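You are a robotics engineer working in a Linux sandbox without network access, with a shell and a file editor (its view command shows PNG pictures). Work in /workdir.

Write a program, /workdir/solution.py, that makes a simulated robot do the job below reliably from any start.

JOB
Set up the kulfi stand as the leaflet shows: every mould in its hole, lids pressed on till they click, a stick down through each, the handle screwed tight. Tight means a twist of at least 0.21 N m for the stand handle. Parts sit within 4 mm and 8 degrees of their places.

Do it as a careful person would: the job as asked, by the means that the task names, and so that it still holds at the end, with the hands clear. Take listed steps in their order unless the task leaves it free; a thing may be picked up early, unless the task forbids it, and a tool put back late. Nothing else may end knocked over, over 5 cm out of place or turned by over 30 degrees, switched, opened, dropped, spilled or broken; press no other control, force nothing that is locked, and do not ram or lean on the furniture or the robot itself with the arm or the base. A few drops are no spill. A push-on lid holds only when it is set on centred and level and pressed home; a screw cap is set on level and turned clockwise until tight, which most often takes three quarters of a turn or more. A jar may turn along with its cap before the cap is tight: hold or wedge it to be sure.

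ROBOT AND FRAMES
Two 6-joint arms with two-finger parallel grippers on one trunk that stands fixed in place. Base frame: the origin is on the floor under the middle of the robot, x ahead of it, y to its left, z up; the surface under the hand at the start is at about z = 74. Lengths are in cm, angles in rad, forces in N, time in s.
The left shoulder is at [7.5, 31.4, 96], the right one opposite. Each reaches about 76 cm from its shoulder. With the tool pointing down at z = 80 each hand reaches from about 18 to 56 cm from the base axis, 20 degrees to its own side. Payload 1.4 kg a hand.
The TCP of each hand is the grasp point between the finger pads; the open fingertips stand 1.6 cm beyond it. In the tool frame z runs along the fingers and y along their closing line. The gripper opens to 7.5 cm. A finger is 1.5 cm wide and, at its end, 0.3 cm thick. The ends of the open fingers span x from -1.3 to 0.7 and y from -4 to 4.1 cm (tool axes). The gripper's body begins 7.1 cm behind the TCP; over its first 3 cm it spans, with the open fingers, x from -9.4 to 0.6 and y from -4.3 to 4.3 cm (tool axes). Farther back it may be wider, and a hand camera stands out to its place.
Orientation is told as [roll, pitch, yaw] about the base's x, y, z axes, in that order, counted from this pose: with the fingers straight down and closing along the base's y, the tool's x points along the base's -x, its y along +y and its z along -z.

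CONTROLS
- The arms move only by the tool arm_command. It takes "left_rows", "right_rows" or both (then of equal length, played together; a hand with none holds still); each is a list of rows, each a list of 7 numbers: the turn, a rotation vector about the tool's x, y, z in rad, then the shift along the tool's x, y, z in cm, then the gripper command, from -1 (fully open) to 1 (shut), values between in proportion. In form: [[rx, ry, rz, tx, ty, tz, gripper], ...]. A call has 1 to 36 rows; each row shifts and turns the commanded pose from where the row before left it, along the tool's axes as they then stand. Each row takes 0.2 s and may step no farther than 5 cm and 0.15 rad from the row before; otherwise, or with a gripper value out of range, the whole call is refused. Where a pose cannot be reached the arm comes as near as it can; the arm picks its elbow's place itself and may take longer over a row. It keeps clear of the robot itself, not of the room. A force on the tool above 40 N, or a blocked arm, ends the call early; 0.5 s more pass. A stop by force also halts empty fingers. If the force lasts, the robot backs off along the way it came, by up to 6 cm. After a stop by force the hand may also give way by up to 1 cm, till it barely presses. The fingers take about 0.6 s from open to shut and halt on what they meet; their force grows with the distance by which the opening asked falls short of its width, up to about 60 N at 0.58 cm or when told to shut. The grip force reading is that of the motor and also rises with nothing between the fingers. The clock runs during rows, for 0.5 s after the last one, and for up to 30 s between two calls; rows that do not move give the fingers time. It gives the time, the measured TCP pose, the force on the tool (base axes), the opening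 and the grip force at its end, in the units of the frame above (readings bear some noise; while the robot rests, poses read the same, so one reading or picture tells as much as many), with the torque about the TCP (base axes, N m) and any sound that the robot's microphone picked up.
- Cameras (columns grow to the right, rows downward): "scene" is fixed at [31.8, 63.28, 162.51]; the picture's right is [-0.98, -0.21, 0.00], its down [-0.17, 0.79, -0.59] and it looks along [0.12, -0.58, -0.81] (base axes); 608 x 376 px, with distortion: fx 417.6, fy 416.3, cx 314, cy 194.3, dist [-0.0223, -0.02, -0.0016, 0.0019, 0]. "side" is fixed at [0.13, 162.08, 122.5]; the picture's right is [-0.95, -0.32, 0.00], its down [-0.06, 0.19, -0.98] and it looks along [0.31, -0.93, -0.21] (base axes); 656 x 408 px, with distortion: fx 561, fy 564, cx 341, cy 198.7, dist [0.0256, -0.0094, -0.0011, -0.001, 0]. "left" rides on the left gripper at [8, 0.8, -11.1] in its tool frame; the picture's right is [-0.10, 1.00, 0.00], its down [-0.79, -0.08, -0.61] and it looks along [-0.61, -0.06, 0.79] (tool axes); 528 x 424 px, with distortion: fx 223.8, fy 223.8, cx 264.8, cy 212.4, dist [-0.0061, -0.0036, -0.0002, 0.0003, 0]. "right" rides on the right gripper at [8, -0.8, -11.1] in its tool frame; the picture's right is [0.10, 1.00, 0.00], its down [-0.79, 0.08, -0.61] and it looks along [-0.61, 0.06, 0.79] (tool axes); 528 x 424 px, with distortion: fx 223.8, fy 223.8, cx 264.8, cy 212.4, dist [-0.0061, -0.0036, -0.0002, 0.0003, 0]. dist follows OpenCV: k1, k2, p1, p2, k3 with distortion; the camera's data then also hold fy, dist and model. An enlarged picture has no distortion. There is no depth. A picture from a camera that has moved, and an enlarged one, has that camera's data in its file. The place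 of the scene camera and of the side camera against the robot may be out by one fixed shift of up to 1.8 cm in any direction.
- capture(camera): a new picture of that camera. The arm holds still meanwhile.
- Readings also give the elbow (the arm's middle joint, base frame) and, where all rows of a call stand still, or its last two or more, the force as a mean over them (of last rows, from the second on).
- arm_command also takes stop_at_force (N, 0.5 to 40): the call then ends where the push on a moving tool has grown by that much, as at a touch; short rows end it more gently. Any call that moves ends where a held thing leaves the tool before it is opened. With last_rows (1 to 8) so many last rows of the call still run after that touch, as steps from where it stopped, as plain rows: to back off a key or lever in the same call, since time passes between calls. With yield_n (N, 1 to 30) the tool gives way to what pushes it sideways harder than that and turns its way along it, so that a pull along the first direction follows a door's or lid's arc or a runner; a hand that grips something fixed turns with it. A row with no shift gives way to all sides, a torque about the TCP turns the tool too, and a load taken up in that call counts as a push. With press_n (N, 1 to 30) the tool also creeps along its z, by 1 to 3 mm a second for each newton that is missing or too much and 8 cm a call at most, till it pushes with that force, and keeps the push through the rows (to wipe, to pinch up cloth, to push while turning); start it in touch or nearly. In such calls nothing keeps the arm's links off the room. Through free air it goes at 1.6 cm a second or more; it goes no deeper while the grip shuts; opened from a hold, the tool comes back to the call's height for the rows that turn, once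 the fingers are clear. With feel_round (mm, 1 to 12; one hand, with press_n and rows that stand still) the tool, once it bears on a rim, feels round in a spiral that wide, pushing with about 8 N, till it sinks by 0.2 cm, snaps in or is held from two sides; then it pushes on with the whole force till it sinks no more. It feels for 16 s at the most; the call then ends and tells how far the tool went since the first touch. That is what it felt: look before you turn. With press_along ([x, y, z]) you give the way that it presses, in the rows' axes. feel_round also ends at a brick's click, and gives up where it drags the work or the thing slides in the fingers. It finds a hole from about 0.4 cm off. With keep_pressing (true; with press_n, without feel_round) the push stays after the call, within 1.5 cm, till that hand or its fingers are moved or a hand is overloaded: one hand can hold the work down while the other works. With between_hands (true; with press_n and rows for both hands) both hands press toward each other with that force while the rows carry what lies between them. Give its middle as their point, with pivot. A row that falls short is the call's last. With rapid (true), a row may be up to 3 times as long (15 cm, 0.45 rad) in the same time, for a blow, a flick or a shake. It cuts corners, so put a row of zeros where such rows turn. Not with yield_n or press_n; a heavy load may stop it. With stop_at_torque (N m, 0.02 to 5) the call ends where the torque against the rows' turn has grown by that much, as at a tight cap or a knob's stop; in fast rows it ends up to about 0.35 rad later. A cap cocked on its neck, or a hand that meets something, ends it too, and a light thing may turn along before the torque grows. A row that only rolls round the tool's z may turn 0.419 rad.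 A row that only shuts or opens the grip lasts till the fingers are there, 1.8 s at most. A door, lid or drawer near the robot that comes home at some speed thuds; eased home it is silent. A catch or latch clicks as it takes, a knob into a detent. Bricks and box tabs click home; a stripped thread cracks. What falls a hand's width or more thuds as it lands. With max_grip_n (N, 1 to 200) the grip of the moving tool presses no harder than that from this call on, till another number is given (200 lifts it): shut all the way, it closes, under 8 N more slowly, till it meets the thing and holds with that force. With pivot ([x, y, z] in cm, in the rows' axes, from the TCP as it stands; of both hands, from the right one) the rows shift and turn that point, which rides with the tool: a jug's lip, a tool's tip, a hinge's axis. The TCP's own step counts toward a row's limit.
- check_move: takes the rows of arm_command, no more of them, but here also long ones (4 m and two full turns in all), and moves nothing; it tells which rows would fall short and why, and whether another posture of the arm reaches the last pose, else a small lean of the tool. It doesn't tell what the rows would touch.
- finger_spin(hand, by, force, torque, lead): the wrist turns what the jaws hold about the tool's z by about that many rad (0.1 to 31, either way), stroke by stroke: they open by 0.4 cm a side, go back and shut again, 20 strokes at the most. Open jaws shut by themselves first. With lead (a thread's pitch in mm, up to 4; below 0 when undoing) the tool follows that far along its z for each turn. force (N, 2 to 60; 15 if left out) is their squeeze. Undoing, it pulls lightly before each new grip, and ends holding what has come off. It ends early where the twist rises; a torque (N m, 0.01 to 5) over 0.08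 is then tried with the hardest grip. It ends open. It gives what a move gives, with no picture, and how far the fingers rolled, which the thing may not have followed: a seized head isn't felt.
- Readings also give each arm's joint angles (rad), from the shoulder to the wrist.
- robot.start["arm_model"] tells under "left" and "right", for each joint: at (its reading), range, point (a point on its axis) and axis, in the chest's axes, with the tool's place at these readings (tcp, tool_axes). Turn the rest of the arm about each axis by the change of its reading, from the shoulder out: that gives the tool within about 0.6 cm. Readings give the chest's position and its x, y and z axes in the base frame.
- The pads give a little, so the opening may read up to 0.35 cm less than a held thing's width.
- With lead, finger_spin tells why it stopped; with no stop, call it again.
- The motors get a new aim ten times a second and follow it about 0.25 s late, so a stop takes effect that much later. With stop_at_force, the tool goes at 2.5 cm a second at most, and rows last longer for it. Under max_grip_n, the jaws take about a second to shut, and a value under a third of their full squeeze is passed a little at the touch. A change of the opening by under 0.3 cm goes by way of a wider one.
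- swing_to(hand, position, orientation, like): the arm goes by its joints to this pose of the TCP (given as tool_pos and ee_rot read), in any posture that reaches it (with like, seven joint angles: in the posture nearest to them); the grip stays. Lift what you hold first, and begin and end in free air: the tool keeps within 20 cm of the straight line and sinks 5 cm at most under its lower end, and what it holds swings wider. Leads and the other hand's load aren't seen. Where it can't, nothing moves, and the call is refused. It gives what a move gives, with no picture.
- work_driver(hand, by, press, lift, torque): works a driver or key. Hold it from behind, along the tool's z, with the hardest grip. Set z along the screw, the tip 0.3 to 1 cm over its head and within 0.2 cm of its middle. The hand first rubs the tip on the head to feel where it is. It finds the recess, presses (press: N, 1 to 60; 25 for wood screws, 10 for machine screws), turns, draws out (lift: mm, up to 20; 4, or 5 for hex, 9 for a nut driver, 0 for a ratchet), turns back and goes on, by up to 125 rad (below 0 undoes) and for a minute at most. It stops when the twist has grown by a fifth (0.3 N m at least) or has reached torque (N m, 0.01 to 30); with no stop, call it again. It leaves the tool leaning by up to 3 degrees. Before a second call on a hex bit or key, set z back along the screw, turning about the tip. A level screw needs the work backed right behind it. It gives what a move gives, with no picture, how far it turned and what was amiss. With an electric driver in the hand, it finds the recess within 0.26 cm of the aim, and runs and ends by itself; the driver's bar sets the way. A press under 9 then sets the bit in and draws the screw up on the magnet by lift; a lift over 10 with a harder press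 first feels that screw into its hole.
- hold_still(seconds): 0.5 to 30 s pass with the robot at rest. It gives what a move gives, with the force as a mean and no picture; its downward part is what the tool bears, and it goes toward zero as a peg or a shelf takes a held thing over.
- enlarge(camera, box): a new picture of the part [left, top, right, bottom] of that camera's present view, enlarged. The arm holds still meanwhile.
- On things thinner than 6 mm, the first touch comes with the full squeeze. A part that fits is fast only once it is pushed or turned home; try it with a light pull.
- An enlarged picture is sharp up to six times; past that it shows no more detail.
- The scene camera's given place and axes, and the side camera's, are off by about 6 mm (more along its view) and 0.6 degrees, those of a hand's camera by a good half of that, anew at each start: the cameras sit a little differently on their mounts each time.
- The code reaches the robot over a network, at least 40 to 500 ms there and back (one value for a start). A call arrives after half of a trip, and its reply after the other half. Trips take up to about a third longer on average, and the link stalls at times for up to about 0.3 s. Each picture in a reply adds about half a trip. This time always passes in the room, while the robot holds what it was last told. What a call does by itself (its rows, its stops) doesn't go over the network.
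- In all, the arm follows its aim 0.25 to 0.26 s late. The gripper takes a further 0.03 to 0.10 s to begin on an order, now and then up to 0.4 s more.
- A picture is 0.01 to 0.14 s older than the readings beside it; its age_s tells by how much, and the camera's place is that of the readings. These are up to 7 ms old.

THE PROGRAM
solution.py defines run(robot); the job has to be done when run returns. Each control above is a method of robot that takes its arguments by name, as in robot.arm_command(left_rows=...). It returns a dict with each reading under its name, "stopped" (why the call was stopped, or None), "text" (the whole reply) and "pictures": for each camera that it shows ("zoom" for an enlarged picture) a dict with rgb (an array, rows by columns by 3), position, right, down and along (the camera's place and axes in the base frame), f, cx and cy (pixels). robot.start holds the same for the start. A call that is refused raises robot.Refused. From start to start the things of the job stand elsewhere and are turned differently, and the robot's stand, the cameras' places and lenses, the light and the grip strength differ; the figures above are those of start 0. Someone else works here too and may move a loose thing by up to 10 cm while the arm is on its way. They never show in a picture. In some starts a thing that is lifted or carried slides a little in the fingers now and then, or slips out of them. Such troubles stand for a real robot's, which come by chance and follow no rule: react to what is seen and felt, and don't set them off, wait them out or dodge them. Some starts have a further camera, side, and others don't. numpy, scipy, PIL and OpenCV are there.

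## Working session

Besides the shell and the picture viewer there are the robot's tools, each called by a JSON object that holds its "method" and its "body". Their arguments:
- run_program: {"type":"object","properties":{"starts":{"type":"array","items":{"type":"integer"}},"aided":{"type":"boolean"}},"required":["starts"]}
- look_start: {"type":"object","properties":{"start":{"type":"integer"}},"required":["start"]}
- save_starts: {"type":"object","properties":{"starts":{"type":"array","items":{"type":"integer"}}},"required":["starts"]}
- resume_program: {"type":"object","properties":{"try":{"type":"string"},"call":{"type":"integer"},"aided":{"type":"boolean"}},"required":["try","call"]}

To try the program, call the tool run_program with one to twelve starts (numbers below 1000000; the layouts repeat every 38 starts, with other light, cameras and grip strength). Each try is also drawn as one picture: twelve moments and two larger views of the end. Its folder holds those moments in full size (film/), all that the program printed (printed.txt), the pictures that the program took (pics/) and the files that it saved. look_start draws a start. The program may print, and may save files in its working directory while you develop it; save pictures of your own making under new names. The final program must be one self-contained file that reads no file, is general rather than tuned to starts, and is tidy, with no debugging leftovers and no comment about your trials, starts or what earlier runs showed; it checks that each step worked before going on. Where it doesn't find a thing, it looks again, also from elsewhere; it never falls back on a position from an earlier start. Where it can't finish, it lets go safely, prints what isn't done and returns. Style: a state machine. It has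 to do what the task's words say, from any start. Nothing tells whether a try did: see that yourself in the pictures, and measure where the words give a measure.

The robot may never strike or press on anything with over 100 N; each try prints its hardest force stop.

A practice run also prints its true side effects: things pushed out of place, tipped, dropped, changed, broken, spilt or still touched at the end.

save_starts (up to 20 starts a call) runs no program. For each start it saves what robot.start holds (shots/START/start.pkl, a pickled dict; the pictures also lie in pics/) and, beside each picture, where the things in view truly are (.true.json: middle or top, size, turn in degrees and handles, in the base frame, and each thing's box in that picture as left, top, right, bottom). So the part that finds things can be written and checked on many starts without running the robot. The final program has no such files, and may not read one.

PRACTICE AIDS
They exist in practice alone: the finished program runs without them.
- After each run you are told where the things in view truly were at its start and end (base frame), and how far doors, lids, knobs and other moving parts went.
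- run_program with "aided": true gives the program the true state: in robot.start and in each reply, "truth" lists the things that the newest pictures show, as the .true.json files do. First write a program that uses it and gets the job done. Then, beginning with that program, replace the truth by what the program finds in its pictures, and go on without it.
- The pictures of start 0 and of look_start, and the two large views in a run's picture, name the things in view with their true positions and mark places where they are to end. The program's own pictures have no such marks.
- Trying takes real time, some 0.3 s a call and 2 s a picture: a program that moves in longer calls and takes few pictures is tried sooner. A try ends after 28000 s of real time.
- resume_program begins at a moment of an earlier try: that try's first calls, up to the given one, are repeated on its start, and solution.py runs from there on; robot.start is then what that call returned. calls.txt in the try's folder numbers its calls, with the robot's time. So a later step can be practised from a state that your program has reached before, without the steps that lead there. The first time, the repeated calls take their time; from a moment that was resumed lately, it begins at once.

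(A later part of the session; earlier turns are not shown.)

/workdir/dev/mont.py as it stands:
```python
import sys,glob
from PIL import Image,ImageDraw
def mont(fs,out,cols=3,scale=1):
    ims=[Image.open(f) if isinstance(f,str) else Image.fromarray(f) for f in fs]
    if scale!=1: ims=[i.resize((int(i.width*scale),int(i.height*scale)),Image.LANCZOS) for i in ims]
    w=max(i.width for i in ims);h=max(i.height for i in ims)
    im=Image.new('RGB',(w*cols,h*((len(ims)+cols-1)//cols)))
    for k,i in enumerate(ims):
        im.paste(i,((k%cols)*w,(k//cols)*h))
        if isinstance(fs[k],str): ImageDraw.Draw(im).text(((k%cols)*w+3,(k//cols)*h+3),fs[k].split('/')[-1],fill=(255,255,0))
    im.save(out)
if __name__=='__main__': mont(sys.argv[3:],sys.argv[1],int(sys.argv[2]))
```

{"method": "run_program", "body": {"starts": [81,82,83,84,85,86,87,88,89,90,91,92]}}

```text
start 81: the program ran to its end; ended at 1237 s after 665 calls; force stops 0; side effects: none; picture: runs/031_start81/film.png
truly, at the start (base frame, cm): kulfi stand middle [47.2, 7.3, 78.1], turned -84.0 degrees; holder plate middle [51.8, -27.6, 76.0], turned -78.0 degrees; kulfi mould middle [34.9, 40.7, 79.6], turned -92.0 degrees; kulfi mould middle [34.6, 32.5, 79.6], turned -92.0 degrees; kulfi mould middle [34.2, 24.3, 79.6], turned -92.0 degrees; kulfi mould middle [43.4, 40.3, 79.6], turned -92.0 degrees; kulfi mould middle [43.1, 32.1, 79.6], turned -92.0 degrees; kulfi mould middle [42.7, 23.9, 79.6], turned -92.0 degrees; bamboo stick middle [52.8, 41.9, 81.7], turned -92.0 degrees; bamboo stick middle [52.9, 37.7, 81.7], turned -92.0 degrees; bamboo stick middle [52.7, 33.7, 81.7], turned -92.0 degrees; bamboo stick middle [52.5, 29.7, 81.7], turned -92.0 degrees; bamboo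 stick middle [52.1, 25.7, 81.7], turned -92.0 degrees; bamboo stick middle [52.0, 21.9, 81.7], turned -92.0 degrees; mould lid middle [35.0, -9.2, 76.2], turned -92.0 degrees; mould lid middle [34.7, -17.0, 76.2], turned -92.0 degrees
truly, at the end (base frame, cm): kulfi stand middle [39.9, 8.4, 78.1], turned -101.0 degrees; holder plate middle [39.9, 8.4, 80.0], turned -47.0 degrees; kulfi mould middle [45.7, 9.8, 78.7], turned 161.0 degrees; kulfi mould middle [44.0, 4.0, 78.7], turned -150.0 degrees; kulfi mould middle [38.1, 2.6, 78.7], turned -92.0 degrees; kulfi mould middle [35.8, 12.8, 78.7], turned 117.0 degrees; kulfi mould middle [41.7, 14.2, 78.7], turned -142.0 degrees; kulfi mould middle [34.1, 7.1, 78.7], turned -146.0 degrees; bamboo stick middle [35.7, 12.8, 81.1], turned -165.0 degrees; bamboo stick middle [41.7, 14.1, 81.1], turned -151.0 degrees; bamboo stick middle [34.0, 7.0, 81.1], turned -159.0 degrees; bamboo stick middle [45.7, 9.7, 81.1], turned -139.0 degrees; bamboo stick middle [38.1, 2.6, 81.1], turned -148.0 degrees; bamboo stick middle [44.0, 4.1, 81.1], turned -135.0 degrees; mould lid middle [35.8, 12.8, 83.1], turned -70.0 degrees; mould lid middle [44.0, 4.0, 83.1], turned -75.0 degrees
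the stand is set up; the handle bore a twist of 0.46 N m

start 82: the program ran to its end; ended at 1059 s after 633 calls; force stops 0; side effects: none; picture: runs/031_start82/film.png
truly, at the start (base frame, cm): kulfi stand middle [48.8, 8.4, 78.1], turned -88.0 degrees; holder plate middle [55.0, -26.9, 76.0], turned -80.0 degrees; kulfi mould middle [34.4, 40.8, 79.6], turned -91.0 degrees; kulfi mould middle [34.2, 32.6, 79.6], turned -91.0 degrees; kulfi mould middle [34.0, 24.4, 79.6], turned -91.0 degrees; kulfi mould middle [42.9, 40.6, 79.6], turned -91.0 degrees; kulfi mould middle [42.7, 32.4, 79.6], turned -91.0 degrees; kulfi mould middle [42.5, 24.2, 79.6], turned -91.0 degrees; bamboo stick middle [52.2, 42.3, 81.7], turned -91.0 degrees; bamboo stick middle [52.5, 38.2, 81.7], turned -91.0 degrees; bamboo stick middle [52.2, 34.2, 81.7], turned -91.0 degrees; bamboo stick middle [52.3, 30.3, 81.7], turned -91.0 degrees; bamboo stick middle [51.9, 26.2, 81.7], turned -91.0 degrees; bamboo stick middle [51.8, 22.4, 81.7], turned -91.0 degrees; mould lid middle [38.7, -8.1, 76.2], turned -94.0 degrees; mould lid middle [38.2, -15.9, 76.2], turned -94.0 degrees
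truly, at the end (base frame, cm): kulfi stand middle [38.9, 7.3, 78.1], turned -87.0 degrees; holder plate middle [38.9, 7.3, 80.0], turned -31.0 degrees; kulfi mould middle [44.1, 10.1, 78.7], turned 180.0 degrees; kulfi mould middle [44.0, 4.2, 78.7], turned -139.0 degrees; kulfi mould middle [38.8, 1.5, 78.7], turned -72.0 degrees; kulfi mould middle [33.8, 10.5, 78.7], turned -163.0 degrees; kulfi mould middle [33.6, 4.4, 78.7], turned -141.0 degrees; kulfi mould middle [39.0, 13.4, 78.7], turned -110.0 degrees; bamboo stick middle [33.9, 10.6, 81.1], turned -145.0 degrees; bamboo stick middle [39.0, 13.5, 81.1], turned -132.0 degrees; bamboo stick middle [33.6, 4.5, 81.1], turned -142.0 degrees; bamboo stick middle [44.2, 10.1, 81.1], turned -122.0 degrees; bamboo stick middle [38.9, 1.4, 81.1], turned -129.0 degrees; bamboo stick middle [44.1, 4.2, 81.1], turned -116.0 degrees; mould lid middle [33.8, 10.5, 83.1], turned -61.0 degrees; mould lid middle [44.0, 4.2, 83.1], turned -54.0 degrees
the stand is set up; the handle bore a twist of 0.50 N m

start 83: the program ran to its end; ended at 1276 s after 735 calls; force stops 0; side effects: none; picture: runs/031_start83/film.png
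truly, at the start (base frame, cm): kulfi stand middle [47.9, 7.6, 78.1], turned -86.0 degrees; holder plate middle [52.3, -25.3, 76.0], turned -76.0 degrees; kulfi mould middle [36.5, 40.2, 79.6], turned -90.0 degrees; kulfi mould middle [36.5, 32.0, 79.6], turned -90.0 degrees; kulfi mould middle [36.5, 23.8, 79.6], turned -90.0 degrees; kulfi mould middle [45.0, 40.2, 79.6], turned -90.0 degrees; kulfi mould middle [45.0, 32.0, 79.6], turned -90.0 degrees; kulfi mould middle [45.0, 23.8, 79.6], turned -90.0 degrees; bamboo stick middle [54.3, 42.2, 81.7], turned -90.0 degrees; bamboo stick middle [54.7, 38.0, 81.7], turned -90.0 degrees; bamboo stick middle [54.5, 34.0, 81.7], turned -90.0 degrees; bamboo stick middle [54.5, 30.0, 81.7], turned -90.0 degrees; bamboo stick middle [54.3, 26.0, 81.7], turned -90.0 degrees; bamboo stick middle [54.3, 22.2, 81.7], turned -90.0 degrees; mould lid middle [34.7, -7.8, 76.2], turned -90.0 degrees; mould lid middle [34.7, -15.6, 76.2], turned -90.0 degrees
truly, at the end (base frame, cm): kulfi stand middle [38.2, 6.9, 78.1], turned -83.0 degrees; holder plate middle [38.1, 6.8, 80.0], turned -29.0 degrees; kulfi mould middle [43.2, 9.9, 78.7], turned -165.0 degrees; kulfi mould middle [43.3, 3.9, 78.7], turned -130.0 degrees; kulfi mould middle [38.2, 0.8, 78.7], turned -69.0 degrees; kulfi mould middle [32.8, 9.6, 78.7], turned 140.0 degrees; kulfi mould middle [33.0, 3.6, 78.7], turned -140.0 degrees; kulfi mould middle [38.1, 12.8, 78.7], turned -106.0 degrees; bamboo stick middle [32.8, 9.6, 81.1], turned -142.0 degrees; bamboo stick middle [38.0, 12.9, 81.1], turned -128.0 degrees; bamboo stick middle [32.9, 3.6, 81.1], turned -139.0 degrees; bamboo stick middle [43.3, 9.9, 81.1], turned -117.0 degrees; bamboo stick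 middle [38.3, 0.7, 81.1], turned -104.0 degrees; bamboo stick middle [43.4, 3.9, 81.1], turned -113.0 degrees; mould lid middle [32.8, 9.6, 83.1], turned -79.0 degrees; mould lid middle [43.3, 3.9, 83.1], turned -64.0 degrees
pick: the stand slipped out of the left hand
aim: the right hand cannot reach [43.   9.8 86.5]
pick: the lid is not where it should be
the stand is set up; the handle bore a twist of 0.50 N m

start 84: the program ran to its end; ended at 1059 s after 648 calls; force stops 0; side effects: none; picture: runs/031_start84/film.png
truly, at the start (base frame, cm): kulfi stand middle [53.0, 6.0, 78.1], turned -89.0 degrees; holder plate middle [52.1, -28.3, 76.0], turned -78.0 degrees; kulfi mould middle [35.0, 39.7, 79.6], turned -89.0 degrees; kulfi mould middle [35.1, 31.5, 79.6], turned -89.0 degrees; kulfi mould middle [35.2, 23.3, 79.6], turned -89.0 degrees; kulfi mould middle [43.5, 39.8, 79.6], turned -89.0 degrees; kulfi mould middle [43.6, 31.6, 79.6], turned -89.0 degrees; kulfi mould middle [43.7, 23.4, 79.6], turned -89.0 degrees; bamboo stick middle [52.8, 41.8, 81.7], turned -89.0 degrees; bamboo stick middle [53.1, 37.7, 81.7], turned -89.0 degrees; bamboo stick middle [53.1, 33.7, 81.7], turned -89.0 degrees; bamboo stick middle [53.3, 29.8, 81.7], turned -89.0 degrees; bamboo stick middle [53.0, 25.7, 81.7], turned -89.0 degrees; bamboo stick middle [53.1, 21.9, 81.7], turned -89.0 degrees; mould lid middle [35.2, -10.1, 76.2], turned -92.0 degrees; mould lid middle [34.9, -17.9, 76.2], turned -92.0 degrees
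truly, at the end (base frame, cm): kulfi stand middle [38.4, 5.7, 78.1], turned -88.0 degrees; holder plate middle [38.4, 5.7, 80.0], turned -31.0 degrees; kulfi mould middle [43.7, 8.6, 78.7], turned -177.0 degrees; kulfi mould middle [43.5, 2.7, 78.7], turned -128.0 degrees; kulfi mould middle [38.2, -0.3, 78.7], turned -70.0 degrees; kulfi mould middle [33.2, 8.9, 78.7], turned 139.0 degrees; kulfi mould middle [33.1, 2.9, 78.7], turned -138.0 degrees; kulfi mould middle [38.5, 11.8, 78.7], turned -108.0 degrees; bamboo stick middle [33.3, 8.9, 81.1], turned -141.0 degrees; bamboo stick middle [38.6, 11.8, 81.1], turned -128.0 degrees; bamboo stick middle [33.2, 2.9, 81.1], turned -139.0 degrees; bamboo stick middle [43.7, 8.5, 81.1], turned -118.0 degrees; bamboo stick middle [38.2, -0.3, 81.1], turned -126.0 degrees; bamboo stick middle [43.5, 2.6, 81.1], turned -115.0 degrees; mould lid middle [33.2, 8.9, 83.1], turned -80.0 degrees; mould lid middle [43.5, 2.7, 83.1], turned -53.0 degrees
the stand is set up; the handle bore a twist of 0.47 N m

start 85: the program ran to its end; ended at 1215 s after 681 calls; force stops 0; side effects: none; picture: runs/031_start85/film.png
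truly, at the start (base frame, cm): kulfi stand middle [49.5, 6.6, 78.1], turned -90.0 degrees; holder plate middle [56.1, -26.2, 76.0], turned -69.0 degrees; kulfi mould middle [36.5, 40.2, 79.6], turned -90.0 degrees; kulfi mould middle [36.5, 32.0, 79.6], turned -90.0 degrees; kulfi mould middle [36.5, 23.8, 79.6], turned -90.0 degrees; kulfi mould middle [45.0, 40.2, 79.6], turned -90.0 degrees; kulfi mould middle [45.0, 32.0, 79.6], turned -90.0 degrees; kulfi mould middle [45.0, 23.8, 79.6], turned -90.0 degrees; bamboo stick middle [54.3, 42.2, 81.7], turned -90.0 degrees; bamboo stick middle [54.7, 38.0, 81.7], turned -90.0 degrees; bamboo stick middle [54.5, 34.0, 81.7], turned -90.0 degrees; bamboo stick middle [54.5, 30.0, 81.7], turned -90.0 degrees; bamboo stick middle [54.3, 26.0, 81.7], turned -90.0 degrees; bamboo stick middle [54.3, 22.2, 81.7], turned -90.0 degrees; mould lid middle [36.5, -10.8, 76.2], turned -83.0 degrees; mould lid middle [37.5, -18.6, 76.2], turned -83.0 degrees
truly, at the end (base frame, cm): kulfi stand middle [39.6, 5.1, 78.1], turned -89.0 degrees; holder plate middle [39.7, 5.2, 80.0], turned -24.0 degrees; kulfi mould middle [44.6, 8.7, 78.7], turned -167.0 degrees; kulfi mould middle [45.1, 2.8, 78.7], turned -141.0 degrees; kulfi mould middle [40.3, -0.7, 78.7], turned -58.0 degrees; kulfi mould middle [34.1, 7.6, 78.7], turned 146.0 degrees; kulfi mould middle [34.8, 1.6, 78.7], turned -138.0 degrees; kulfi mould middle [39.0, 11.2, 78.7], turned -111.0 degrees; bamboo stick middle [34.2, 7.7, 81.1], turned -143.0 degrees; bamboo stick middle [39.0, 11.2, 81.1], turned -131.0 degrees; bamboo stick middle [34.9, 1.6, 81.1], turned -141.0 degrees; bamboo stick middle [44.6, 8.6, 81.1], turned -119.0 degrees; bamboo stick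 middle [40.3, -0.8, 81.1], turned -127.0 degrees; bamboo stick middle [45.2, 2.9, 81.1], turned -114.0 degrees; mould lid middle [34.1, 7.6, 83.1], turned -60.0 degrees; mould lid middle [39.0, 11.2, 83.1], turned -100.0 degrees
aim: the mould slipped out of the left hand
aim: the mould slipped out of the left hand
the stand is set up; the handle bore a twist of 0.46 N m

start 86: the program ran to its end; ended at 1327 s after 665 calls; force stops 0; side effects: none; picture: runs/031_start86/film.png
truly, at the start (base frame, cm): kulfi stand middle [48.5, 7.2, 78.1], turned -96.0 degrees; holder plate middle [52.0, -25.9, 76.0], turned -74.0 degrees; kulfi mould middle [34.8, 39.6, 79.6], turned -86.0 degrees; kulfi mould middle [35.3, 31.4, 79.6], turned -86.0 degrees; kulfi mould middle [35.9, 23.2, 79.6], turned -86.0 degrees; kulfi mould middle [43.3, 40.2, 79.6], turned -86.0 degrees; kulfi mould middle [43.8, 32.0, 79.6], turned -86.0 degrees; kulfi mould middle [44.4, 23.8, 79.6], turned -86.0 degrees; bamboo stick middle [52.5, 42.7, 81.7], turned -86.0 degrees; bamboo stick middle [53.1, 38.6, 81.7], turned -86.0 degrees; bamboo stick middle [53.2, 34.6, 81.7], turned -86.0 degrees; bamboo stick middle [53.4, 30.6, 81.7], turned -86.0 degrees; bamboo stick middle [53.5, 26.6, 81.7], turned -86.0 degrees; bamboo stick middle [53.8, 22.8, 81.7], turned -86.0 degrees; mould lid middle [33.9, -8.8, 76.2], turned -88.0 degrees; mould lid middle [34.2, -16.6, 76.2], turned -88.0 degrees
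truly, at the end (base frame, cm): kulfi stand middle [37.2, 6.1, 78.1], turned -97.0 degrees; holder plate middle [37.2, 6.1, 80.0], turned -28.0 degrees; kulfi mould middle [42.2, 9.3, 78.7], turned -175.0 degrees; kulfi mould middle [42.4, 3.3, 78.7], turned -125.0 degrees; kulfi mould middle [37.4, 0.1, 78.7], turned -57.0 degrees; kulfi mould middle [31.9, 8.9, 78.7], turned -161.0 degrees; kulfi mould middle [32.0, 2.9, 78.7], turned -131.0 degrees; kulfi mould middle [36.8, 12.1, 78.7], turned -106.0 degrees; bamboo stick middle [31.9, 8.8, 81.1], turned -145.0 degrees; bamboo stick middle [36.8, 12.1, 81.1], turned -127.0 degrees; bamboo stick middle [32.0, 2.9, 81.1], turned -138.0 degrees; bamboo stick middle [42.2, 9.3, 81.1], turned -117.0 degrees; bamboo stick middle [37.4, 0.0, 81.1], turned -125.0 degrees; bamboo stick middle [42.4, 3.2, 81.1], turned -110.0 degrees; mould lid middle [31.9, 8.9, 83.1], turned -79.0 degrees; mould lid middle [42.4, 3.3, 83.1], turned -50.0 degrees
insert: the handle has caught on something
the stand is set up; the handle bore a twist of 0.46 N m

start 87: the program ran to its end; ended at 1000 s after 664 calls; force stops 0; side effects: none; picture: runs/031_start87/film.png
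truly, at the start (base frame, cm): kulfi stand middle [51.4, 5.5, 78.1], turned -89.0 degrees; holder plate middle [52.1, -27.9, 76.0], turned -72.0 degrees; kulfi mould middle [36.5, 40.2, 79.6], turned -90.0 degrees; kulfi mould middle [36.5, 32.0, 79.6], turned -90.0 degrees; kulfi mould middle [36.5, 23.8, 79.6], turned -90.0 degrees; kulfi mould middle [45.0, 40.2, 79.6], turned -90.0 degrees; kulfi mould middle [45.0, 32.0, 79.6], turned -90.0 degrees; kulfi mould middle [45.0, 23.8, 79.6], turned -90.0 degrees; bamboo stick middle [54.3, 42.2, 81.7], turned -90.0 degrees; bamboo stick middle [54.7, 38.0, 81.7], turned -90.0 degrees; bamboo stick middle [54.5, 34.0, 81.7], turned -90.0 degrees; bamboo stick middle [54.5, 30.0, 81.7], turned -90.0 degrees; bamboo stick middle [54.3, 26.0, 81.7], turned -90.0 degrees; bamboo stick middle [54.3, 22.2, 81.7], turned -90.0 degrees; mould lid middle [33.4, -11.5, 76.2], turned -86.0 degrees; mould lid middle [34.0, -19.3, 76.2], turned -86.0 degrees
truly, at the end (base frame, cm): kulfi stand middle [36.9, 4.8, 78.1], turned -88.0 degrees; holder plate middle [37.0, 4.8, 80.0], turned -24.0 degrees; kulfi mould middle [41.9, 8.2, 78.7], turned -170.0 degrees; kulfi mould middle [42.5, 2.3, 78.7], turned -130.0 degrees; kulfi mould middle [37.6, -1.1, 78.7], turned -63.0 degrees; kulfi mould middle [31.4, 7.3, 78.7], turned 144.0 degrees; kulfi mould middle [32.2, 1.2, 78.7], turned -140.0 degrees; kulfi mould middle [36.5, 10.8, 78.7], turned -112.0 degrees; bamboo stick middle [31.5, 7.3, 81.1], turned -146.0 degrees; bamboo stick middle [36.5, 10.7, 81.1], turned -132.0 degrees; bamboo stick middle [32.2, 1.2, 81.1], turned -142.0 degrees; bamboo stick middle [41.9, 8.2, 81.1], turned -120.0 degrees; bamboo stick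 middle [37.6, -1.2, 81.1], turned -129.0 degrees; bamboo stick middle [42.5, 2.2, 81.1], turned -115.0 degrees; mould lid middle [31.4, 7.3, 83.1], turned -63.0 degrees; mould lid middle [42.5, 2.3, 83.1], turned -43.0 degrees
insert: the lid has caught on something
the stand is set up; the handle bore a twist of 0.51 N m

start 88: the program ran to its end; ended at 1409 s after 736 calls; force stops 0; side effects: none; picture: runs/031_start88/film.png
truly, at the start (base frame, cm): kulfi stand middle [52.2, 4.2, 78.1], turned -90.0 degrees; holder plate middle [52.5, -28.9, 76.0], turned -75.0 degrees; kulfi mould middle [36.5, 40.2, 79.6], turned -90.0 degrees; kulfi mould middle [36.5, 32.0, 79.6], turned -90.0 degrees; kulfi mould middle [36.5, 23.8, 79.6], turned -90.0 degrees; kulfi mould middle [45.0, 40.2, 79.6], turned -90.0 degrees; kulfi mould middle [45.0, 32.0, 79.6], turned -90.0 degrees; kulfi mould middle [45.0, 23.8, 79.6], turned -90.0 degrees; bamboo stick middle [54.3, 42.2, 81.7], turned -90.0 degrees; bamboo stick middle [54.7, 38.0, 81.7], turned -90.0 degrees; bamboo stick middle [54.5, 34.0, 81.7], turned -90.0 degrees; bamboo stick middle [54.5, 30.0, 81.7], turned -90.0 degrees; bamboo stick middle [54.3, 26.0, 81.7], turned -90.0 degrees; bamboo stick middle [54.3, 22.2, 81.7], turned -90.0 degrees; mould lid middle [34.6, -11.6, 76.2], turned -89.0 degrees; mould lid middle [34.7, -19.4, 76.2], turned -89.0 degrees
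truly, at the end (base frame, cm): kulfi stand middle [39.0, 6.1, 78.1], turned -97.0 degrees; holder plate middle [39.0, 6.2, 80.0], turned -27.0 degrees; kulfi mould middle [44.0, 9.5, 78.7], turned -173.0 degrees; kulfi mould middle [44.3, 3.5, 78.7], turned -135.0 degrees; kulfi mould middle [39.3, 0.2, 78.7], turned -65.0 degrees; kulfi mould middle [33.6, 8.9, 78.7], turned -159.0 degrees; kulfi mould middle [34.0, 3.0, 78.7], turned -144.0 degrees; kulfi mould middle [38.7, 12.2, 78.7], turned -116.0 degrees; bamboo stick middle [33.6, 8.9, 81.1], turned -149.0 degrees; bamboo stick middle [38.6, 12.2, 81.1], turned -137.0 degrees; bamboo stick middle [34.0, 3.0, 81.1], turned -146.0 degrees; bamboo stick middle [44.1, 9.5, 81.1], turned -124.0 degrees; bamboo stick middle [39.4, 0.1, 81.1], turned -132.0 degrees; bamboo stick middle [44.4, 3.5, 81.1], turned -118.0 degrees; mould lid middle [33.6, 8.9, 83.1], turned -50.0 degrees; mould lid middle [44.3, 3.5, 83.1], turned -50.0 degrees
insert: the plate has caught on something
insert: the plate has caught on something
pick: the lid is not where it should be
screw: the stand is not where it was
the stand is set up; the handle bore a twist of 0.56 N m

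start 89: the program ran to its end; ended at 1196 s after 632 calls; force stops 0; side effects: none; picture: runs/031_start89/film.png
truly, at the start (base frame, cm): kulfi stand middle [50.3, 6.6, 78.1], turned -97.0 degrees; holder plate middle [55.2, -27.6, 76.0], turned -74.0 degrees; kulfi mould middle [33.7, 40.8, 79.6], turned -92.0 degrees; kulfi mould middle [33.4, 32.6, 79.6], turned -92.0 degrees; kulfi mould middle [33.1, 24.4, 79.6], turned -92.0 degrees; kulfi mould middle [42.2, 40.5, 79.6], turned -92.0 degrees; kulfi mould middle [41.9, 32.3, 79.6], turned -92.0 degrees; kulfi mould middle [41.5, 24.1, 79.6], turned -92.0 degrees; bamboo stick middle [51.6, 42.0, 81.7], turned -92.0 degrees; bamboo stick middle [51.8, 38.0, 81.7], turned -92.0 degrees; bamboo stick middle [51.4, 33.9, 81.7], turned -92.0 degrees; bamboo stick middle [51.3, 29.9, 81.7], turned -92.0 degrees; bamboo stick middle [50.9, 25.9, 81.7], turned -92.0 degrees; bamboo stick middle [50.8, 22.1, 81.7], turned -92.0 degrees; mould lid middle [37.1, -10.6, 76.2], turned -88.0 degrees; mould lid middle [37.4, -18.4, 76.2], turned -88.0 degrees
truly, at the end (base frame, cm): kulfi stand middle [36.8, 5.8, 78.1], turned -98.0 degrees; holder plate middle [36.9, 5.8, 80.0], turned -23.0 degrees; kulfi mould middle [41.7, 9.5, 78.7], turned -174.0 degrees; kulfi mould middle [37.7, -0.2, 78.7], turned -82.0 degrees; kulfi mould middle [42.4, 3.5, 78.7], turned -117.0 degrees; kulfi mould middle [31.3, 8.0, 78.7], turned -149.0 degrees; kulfi mould middle [36.0, 11.7, 78.7], turned -127.0 degrees; kulfi mould middle [32.2, 2.1, 78.7], turned -120.0 degrees; bamboo stick middle [31.3, 7.9, 81.1], turned -149.0 degrees; bamboo stick middle [36.0, 11.6, 81.1], turned -136.0 degrees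; bamboo stick middle [32.1, 2.0, 81.1], turned -147.0 degrees; bamboo stick middle [41.7, 9.4, 81.1], turned -123.0 degrees; bamboo stick middle [37.7, -0.2, 81.1], turned -115.0 degrees; bamboo stick middle [42.4, 3.4, 81.1], turned -118.0 degrees; mould lid middle [31.3, 8.0, 83.1], turned -63.0 degrees; mould lid middle [42.4, 3.5, 83.1], turned -45.0 degrees
the stand is set up; the handle bore a twist of 0.45 N m

start 90: the program ran to its end; ended at 991 s after 649 calls; force stops 0; side effects: none; picture: runs/031_start90/film.png
truly, at the start (base frame, cm): kulfi stand middle [46.5, 7.4, 78.1], turned -87.0 degrees; holder plate middle [51.2, -26.2, 76.0], turned -80.0 degrees; kulfi mould middle [36.5, 40.2, 79.6], turned -90.0 degrees; kulfi mould middle [36.5, 32.0, 79.6], turned -90.0 degrees; kulfi mould middle [36.5, 23.8, 79.6], turned -90.0 degrees; kulfi mould middle [45.0, 40.2, 79.6], turned -90.0 degrees; kulfi mould middle [45.0, 32.0, 79.6], turned -90.0 degrees; kulfi mould middle [45.0, 23.8, 79.6], turned -90.0 degrees; bamboo stick middle [54.3, 42.2, 81.7], turned -90.0 degrees; bamboo stick middle [54.7, 38.0, 81.7], turned -90.0 degrees; bamboo stick middle [54.5, 34.0, 81.7], turned -90.0 degrees; bamboo stick middle [54.5, 30.0, 81.7], turned -90.0 degrees; bamboo stick middle [54.3, 26.0, 81.7], turned -90.0 degrees; bamboo stick middle [54.3, 22.2, 81.7], turned -90.0 degrees; mould lid middle [35.0, -7.3, 76.2], turned -94.0 degrees; mould lid middle [34.4, -15.1, 76.2], turned -94.0 degrees
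truly, at the end (base frame, cm): kulfi stand middle [37.3, 7.5, 78.1], turned -85.0 degrees; holder plate middle [37.4, 7.6, 80.0], turned -31.0 degrees; kulfi mould middle [42.6, 10.4, 78.7], turned 175.0 degrees; kulfi mould middle [42.4, 4.6, 78.7], turned -127.0 degrees; kulfi mould middle [37.3, 1.6, 78.7], turned -70.0 degrees; kulfi mould middle [32.2, 10.7, 78.7], turned 140.0 degrees; kulfi mould middle [32.1, 4.8, 78.7], turned -136.0 degrees; kulfi mould middle [37.5, 13.6, 78.7], turned -107.0 degrees; bamboo stick middle [32.1, 10.7, 81.1], turned -139.0 degrees; bamboo stick middle [37.4, 13.6, 81.1], turned -127.0 degrees; bamboo stick middle [32.0, 4.7, 81.1], turned -139.0 degrees; bamboo stick middle [42.6, 10.5, 81.1], turned -117.0 degrees; bamboo stick middle [37.2, 1.6, 81.1], turned -125.0 degrees; bamboo stick middle [42.5, 4.6, 81.1], turned -114.0 degrees; mould lid middle [32.2, 10.7, 83.1], turned -94.0 degrees; mould lid middle [42.4, 4.6, 83.1], turned -67.0 degrees
the stand is set up; the handle bore a twist of 0.48 N m

start 91: the program ran to its end; ended at 1020 s after 670 calls; force stops 0; side effects: none; picture: runs/031_start91/film.png
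truly, at the start (base frame, cm): kulfi stand middle [47.0, 7.5, 78.1], turned -94.0 degrees; holder plate middle [52.4, -26.2, 76.0], turned -80.0 degrees; kulfi mould middle [37.5, 40.1, 79.6], turned -91.0 degrees; kulfi mould middle [37.4, 31.9, 79.6], turned -91.0 degrees; kulfi mould middle [37.3, 23.7, 79.6], turned -91.0 degrees; kulfi mould middle [46.0, 40.0, 79.6], turned -91.0 degrees; kulfi mould middle [45.9, 31.8, 79.6], turned -91.0 degrees; kulfi mould middle [45.8, 23.6, 79.6], turned -91.0 degrees; bamboo stick middle [55.4, 41.8, 81.7], turned -91.0 degrees; bamboo stick middle [55.7, 37.6, 81.7], turned -91.0 degrees; bamboo stick middle [55.4, 33.6, 81.7], turned -91.0 degrees; bamboo stick middle [55.4, 29.6, 81.7], turned -91.0 degrees; bamboo stick middle [55.4, 25.6, 81.7], turned -91.0 degrees; bamboo stick middle [55.1, 21.8, 81.7], turned -91.0 degrees; mould lid middle [36.1, -7.4, 76.2], turned -94.0 degrees; mould lid middle [35.6, -15.2, 76.2], turned -94.0 degrees
truly, at the end (base frame, cm): kulfi stand middle [39.7, 7.4, 78.1], turned -93.0 degrees; holder plate middle [39.8, 7.4, 80.0], turned -34.0 degrees; kulfi mould middle [39.2, 1.5, 78.7], turned -101.0 degrees; kulfi mould middle [44.7, 4.0, 78.7], turned -130.0 degrees; kulfi mould middle [45.3, 10.0, 78.7], turned -157.0 degrees; kulfi mould middle [34.8, 10.8, 78.7], turned -60.0 degrees; kulfi mould middle [40.3, 13.4, 78.7], turned -118.0 degrees; kulfi mould middle [34.4, 4.7, 78.7], turned -124.0 degrees; bamboo stick middle [34.7, 10.7, 81.1], turned -139.0 degrees; bamboo stick middle [34.4, 4.7, 81.1], turned -143.0 degrees; bamboo stick middle [40.3, 13.3, 81.1], turned -123.0 degrees; bamboo stick middle [39.3, 1.4, 81.1], turned -132.0 degrees; bamboo stick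 middle [45.3, 9.9, 81.1], turned -112.0 degrees; bamboo stick middle [44.8, 4.0, 81.1], turned -110.0 degrees; mould lid middle [34.8, 10.8, 83.1], turned -85.0 degrees; mould lid middle [44.7, 4.0, 83.1], turned -69.0 degrees
aim: the right hand cannot reach [44.  10.1 86.2]
the stand is set up; the handle bore a twist of 0.45 N m

start 92: the program ran to its end; ended at 994 s after 655 calls; force stops 0; side effects: none; picture: runs/031_start92/film.png
truly, at the start (base frame, cm): kulfi stand middle [52.4, 6.6, 78.1], turned -90.0 degrees; holder plate middle [51.3, -27.5, 76.0], turned -74.0 degrees; kulfi mould middle [36.5, 40.2, 79.6], turned -90.0 degrees; kulfi mould middle [36.5, 32.0, 79.6], turned -90.0 degrees; kulfi mould middle [36.5, 23.8, 79.6], turned -90.0 degrees; kulfi mould middle [45.0, 40.2, 79.6], turned -90.0 degrees; kulfi mould middle [45.0, 32.0, 79.6], turned -90.0 degrees; kulfi mould middle [45.0, 23.8, 79.6], turned -90.0 degrees; bamboo stick middle [54.3, 42.2, 81.7], turned -90.0 degrees; bamboo stick middle [54.7, 38.0, 81.7], turned -90.0 degrees; bamboo stick middle [54.5, 34.0, 81.7], turned -90.0 degrees; bamboo stick middle [54.5, 30.0, 81.7], turned -90.0 degrees; bamboo stick middle [54.3, 26.0, 81.7], turned -90.0 degrees; bamboo stick middle [54.3, 22.2, 81.7], turned -90.0 degrees; mould lid middle [33.2, -10.5, 76.2], turned -88.0 degrees; mould lid middle [33.5, -18.3, 76.2], turned -88.0 degrees
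truly, at the end (base frame, cm): kulfi stand middle [36.9, 5.3, 78.1], turned -90.0 degrees; holder plate middle [37.0, 5.3, 80.0], turned -25.0 degrees; kulfi mould middle [41.8, 8.8, 78.7], turned -172.0 degrees; kulfi mould middle [42.4, 2.9, 78.7], turned -130.0 degrees; kulfi mould middle [37.6, -0.6, 78.7], turned -61.0 degrees; kulfi mould middle [31.5, 7.9, 78.7], turned 146.0 degrees; kulfi mould middle [32.1, 1.9, 78.7], turned -138.0 degrees; kulfi mould middle [36.3, 11.4, 78.7], turned -111.0 degrees; bamboo stick middle [31.5, 8.0, 81.1], turned -143.0 degrees; bamboo stick middle [36.4, 11.4, 81.1], turned -129.0 degrees; bamboo stick middle [32.0, 1.9, 81.1], turned -140.0 degrees; bamboo stick middle [41.8, 8.9, 81.1], turned -119.0 degrees; bamboo stick middle [37.6, -0.7, 81.1], turned -127.0 degrees; bamboo stick middle [42.5, 2.9, 81.1], turned -114.0 degrees; mould lid middle [31.5, 7.9, 83.1], turned -65.0 degrees; mould lid middle [42.4, 2.9, 83.1], turned -46.0 degrees
aim: the right hand cannot reach [42.   8.7 86.4]
pick: the lid is not where it should be
the stand is set up; the handle bore a twist of 0.56 N m
```

```bash
cd /workdir; cmp solution.py /tmp/final_031.py && echo same; for s in 81 82 83 84 85 86 87 88 89 90 91 92; do ls runs/031_start$s/pics/*.png | tail -1; done > /tmp/l.txt; python dev/mont.py /tmp/end31.png 4 $(cat /tmp/l.txt); ls runs/031_start88; head -5 runs/031_start88/calls.txt | cut -c1-250; for s in 81 82 83 84 85 86 87 88 89 90 91 92; do echo -n "$s:$(grep -c 'snap' runs/031_start$s/calls.txt) "; done
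```

```text
same
calls.txt
film
film.png
pics
printed.txt
solution.py
1 6.2 s arm_command
2 6.6 s capture
3 20.2 s arm_command
4 20.6 s capture
5 25.2 s arm_command
81:0 82:0 83:0 84:0 85:0 86:0 87:0 88:0 89:0 90:0 91:0 92:0 
```

View /tmp/end31.png

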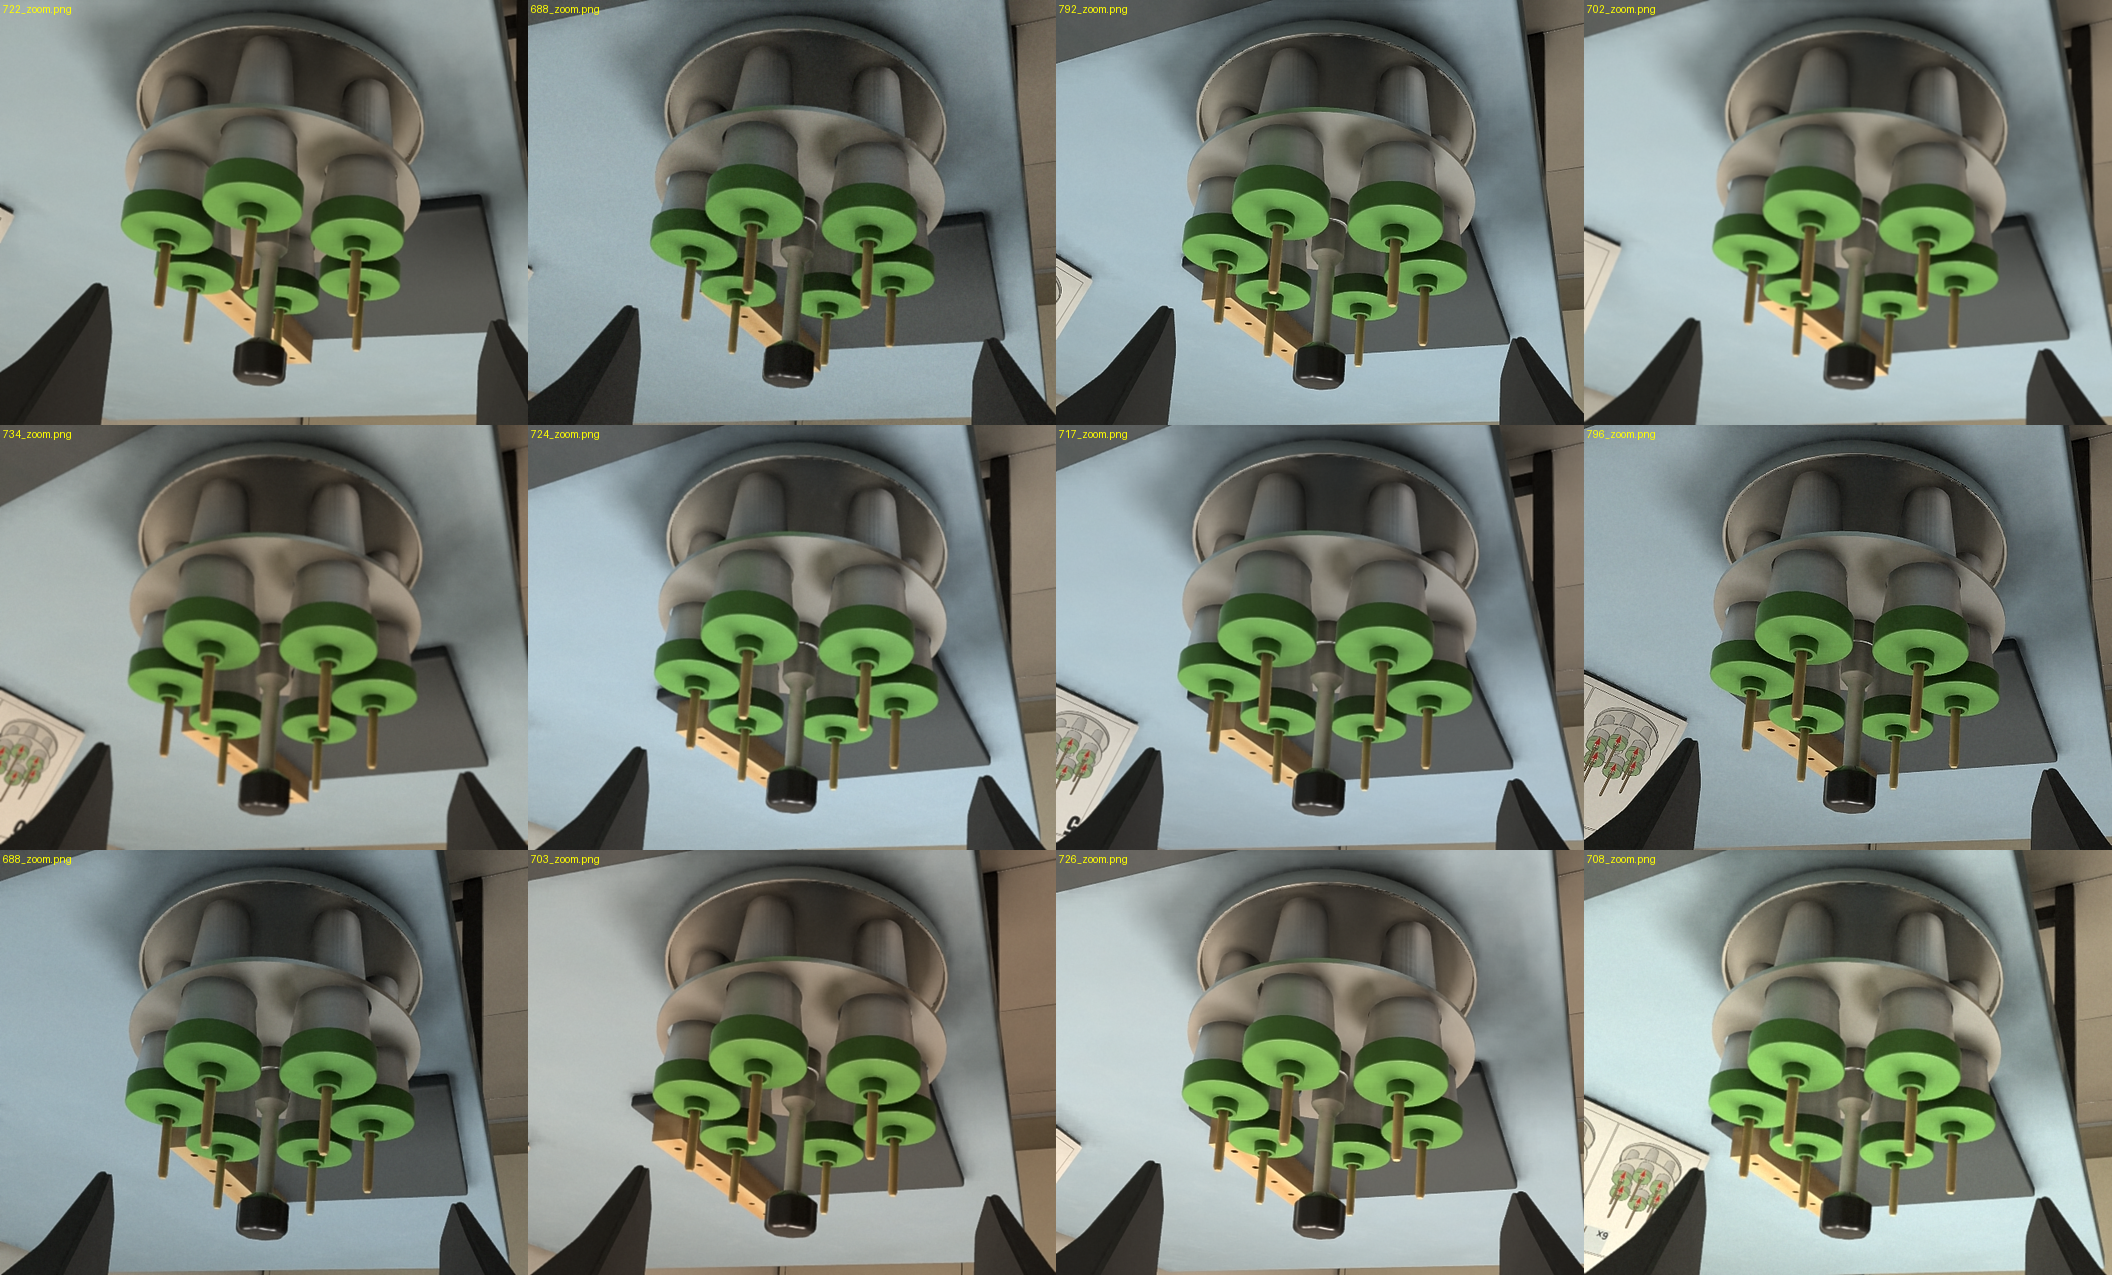

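View /workdir/runs/031_start85/film.png

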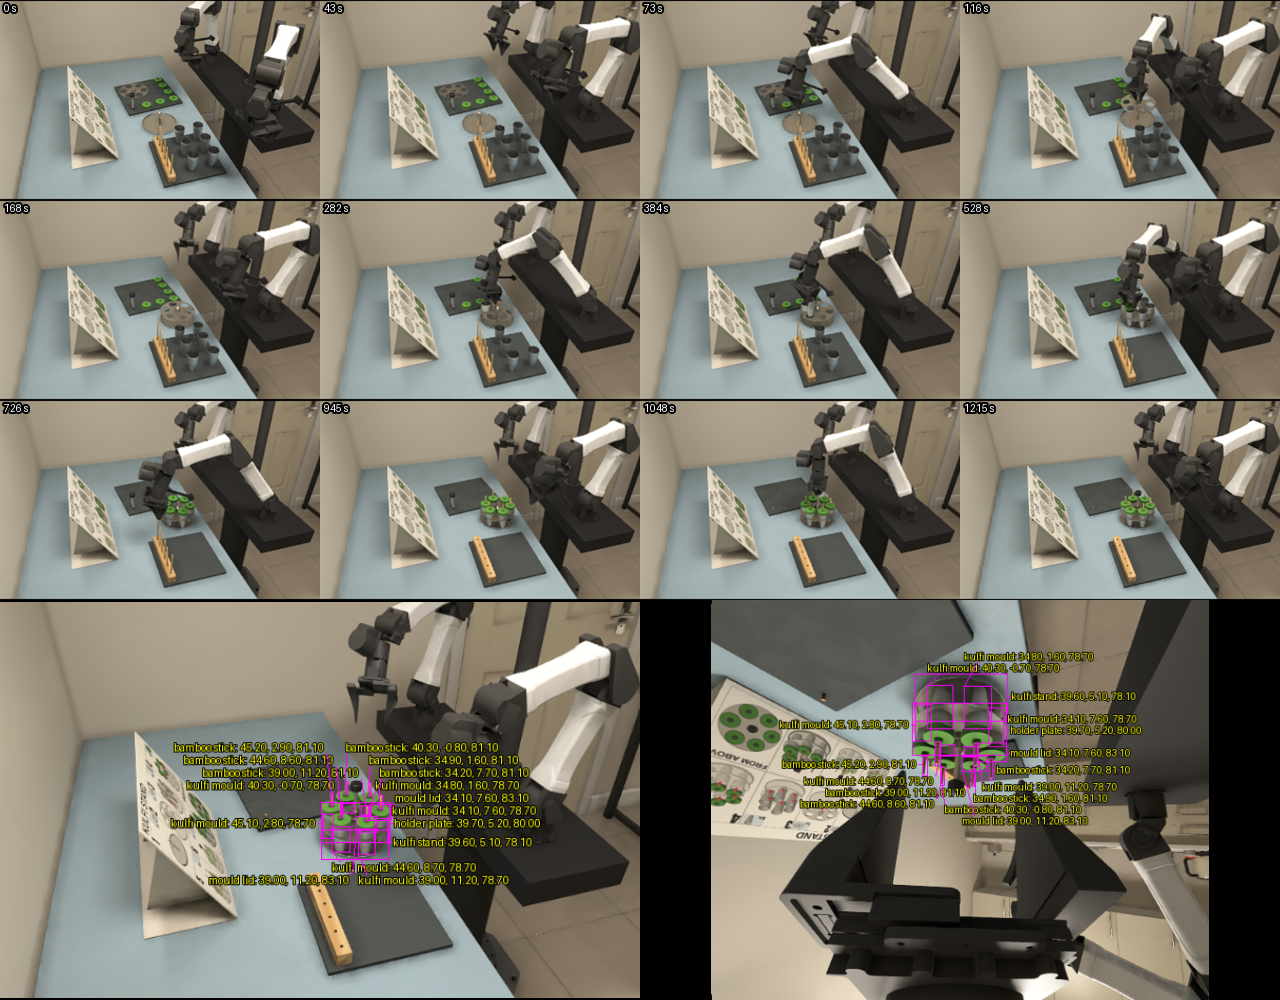

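```bash
cd /workdir; python dev/mont.py /tmp/f81.png 4 runs/031_start81/film/*.png; python dev/mont.py /tmp/f88.png 4 runs/031_start88/film/*.png; ls runs/031_start81/pics | grep png | tail -42 | tr '\n' ' '; echo; ls runs/031_start88/pics | grep png | tail -48 | tr '\n' ' '; cat runs/031_start88/printed.txt
```

```text
531_zoom.png 532_zoom.png 534_zoom.png 543_zoom.png 544_zoom.png 547_zoom.png 548_zoom.png 565_zoom.png 566_zoom.png 569_zoom.png 576_zoom.png 577_zoom.png 581_zoom.png 582_zoom.png 590_zoom.png 591_zoom.png 594_zoom.png 595_zoom.png 606_zoom.png 607_zoom.png 616_zoom.png 617_zoom.png 626_zoom.png 627_zoom.png 635_zoom.png 636_zoom.png 645_zoom.png 646_zoom.png 655_zoom.png 656_zoom.png 665_zoom.png 666_zoom.png 675_zoom.png 676_zoom.png 684_zoom.png 685_zoom.png 693_zoom.png 694_zoom.png 702_zoom.png 703_zoom.png 721_zoom.png 722_zoom.png 
578_zoom.png 582_zoom.png 583_zoom.png 592_zoom.png 593_zoom.png 595_zoom.png 603_zoom.png 604_zoom.png 607_zoom.png 608_zoom.png 617_zoom.png 618_zoom.png 621_zoom.png 632_zoom.png 633_zoom.png 637_zoom.png 638_zoom.png 653_zoom.png 654_zoom.png 657_zoom.png 658_zoom.png 668_zoom.png 669_zoom.png 674_right.png 681_zoom.png 682_zoom.png 691_zoom.png 692_zoom.png 703_zoom.png 704_zoom.png 713_zoom.png 714_zoom.png 722_zoom.png 723_zoom.png 731_zoom.png 732_zoom.png 740_zoom.png 741_zoom.png 750_zoom.png 751_zoom.png 759_zoom.png 760_zoom.png 768_zoom.png 769_zoom.png 777_zoom.png 778_zoom.png 795_zoom.png 796_zoom.png insert: the plate has caught on something
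insert: the plate has caught on something
pick: the lid is not where it should be
screw: the stand is not where it was
the stand is set up; the handle bore a twist of 0.56 N m
```

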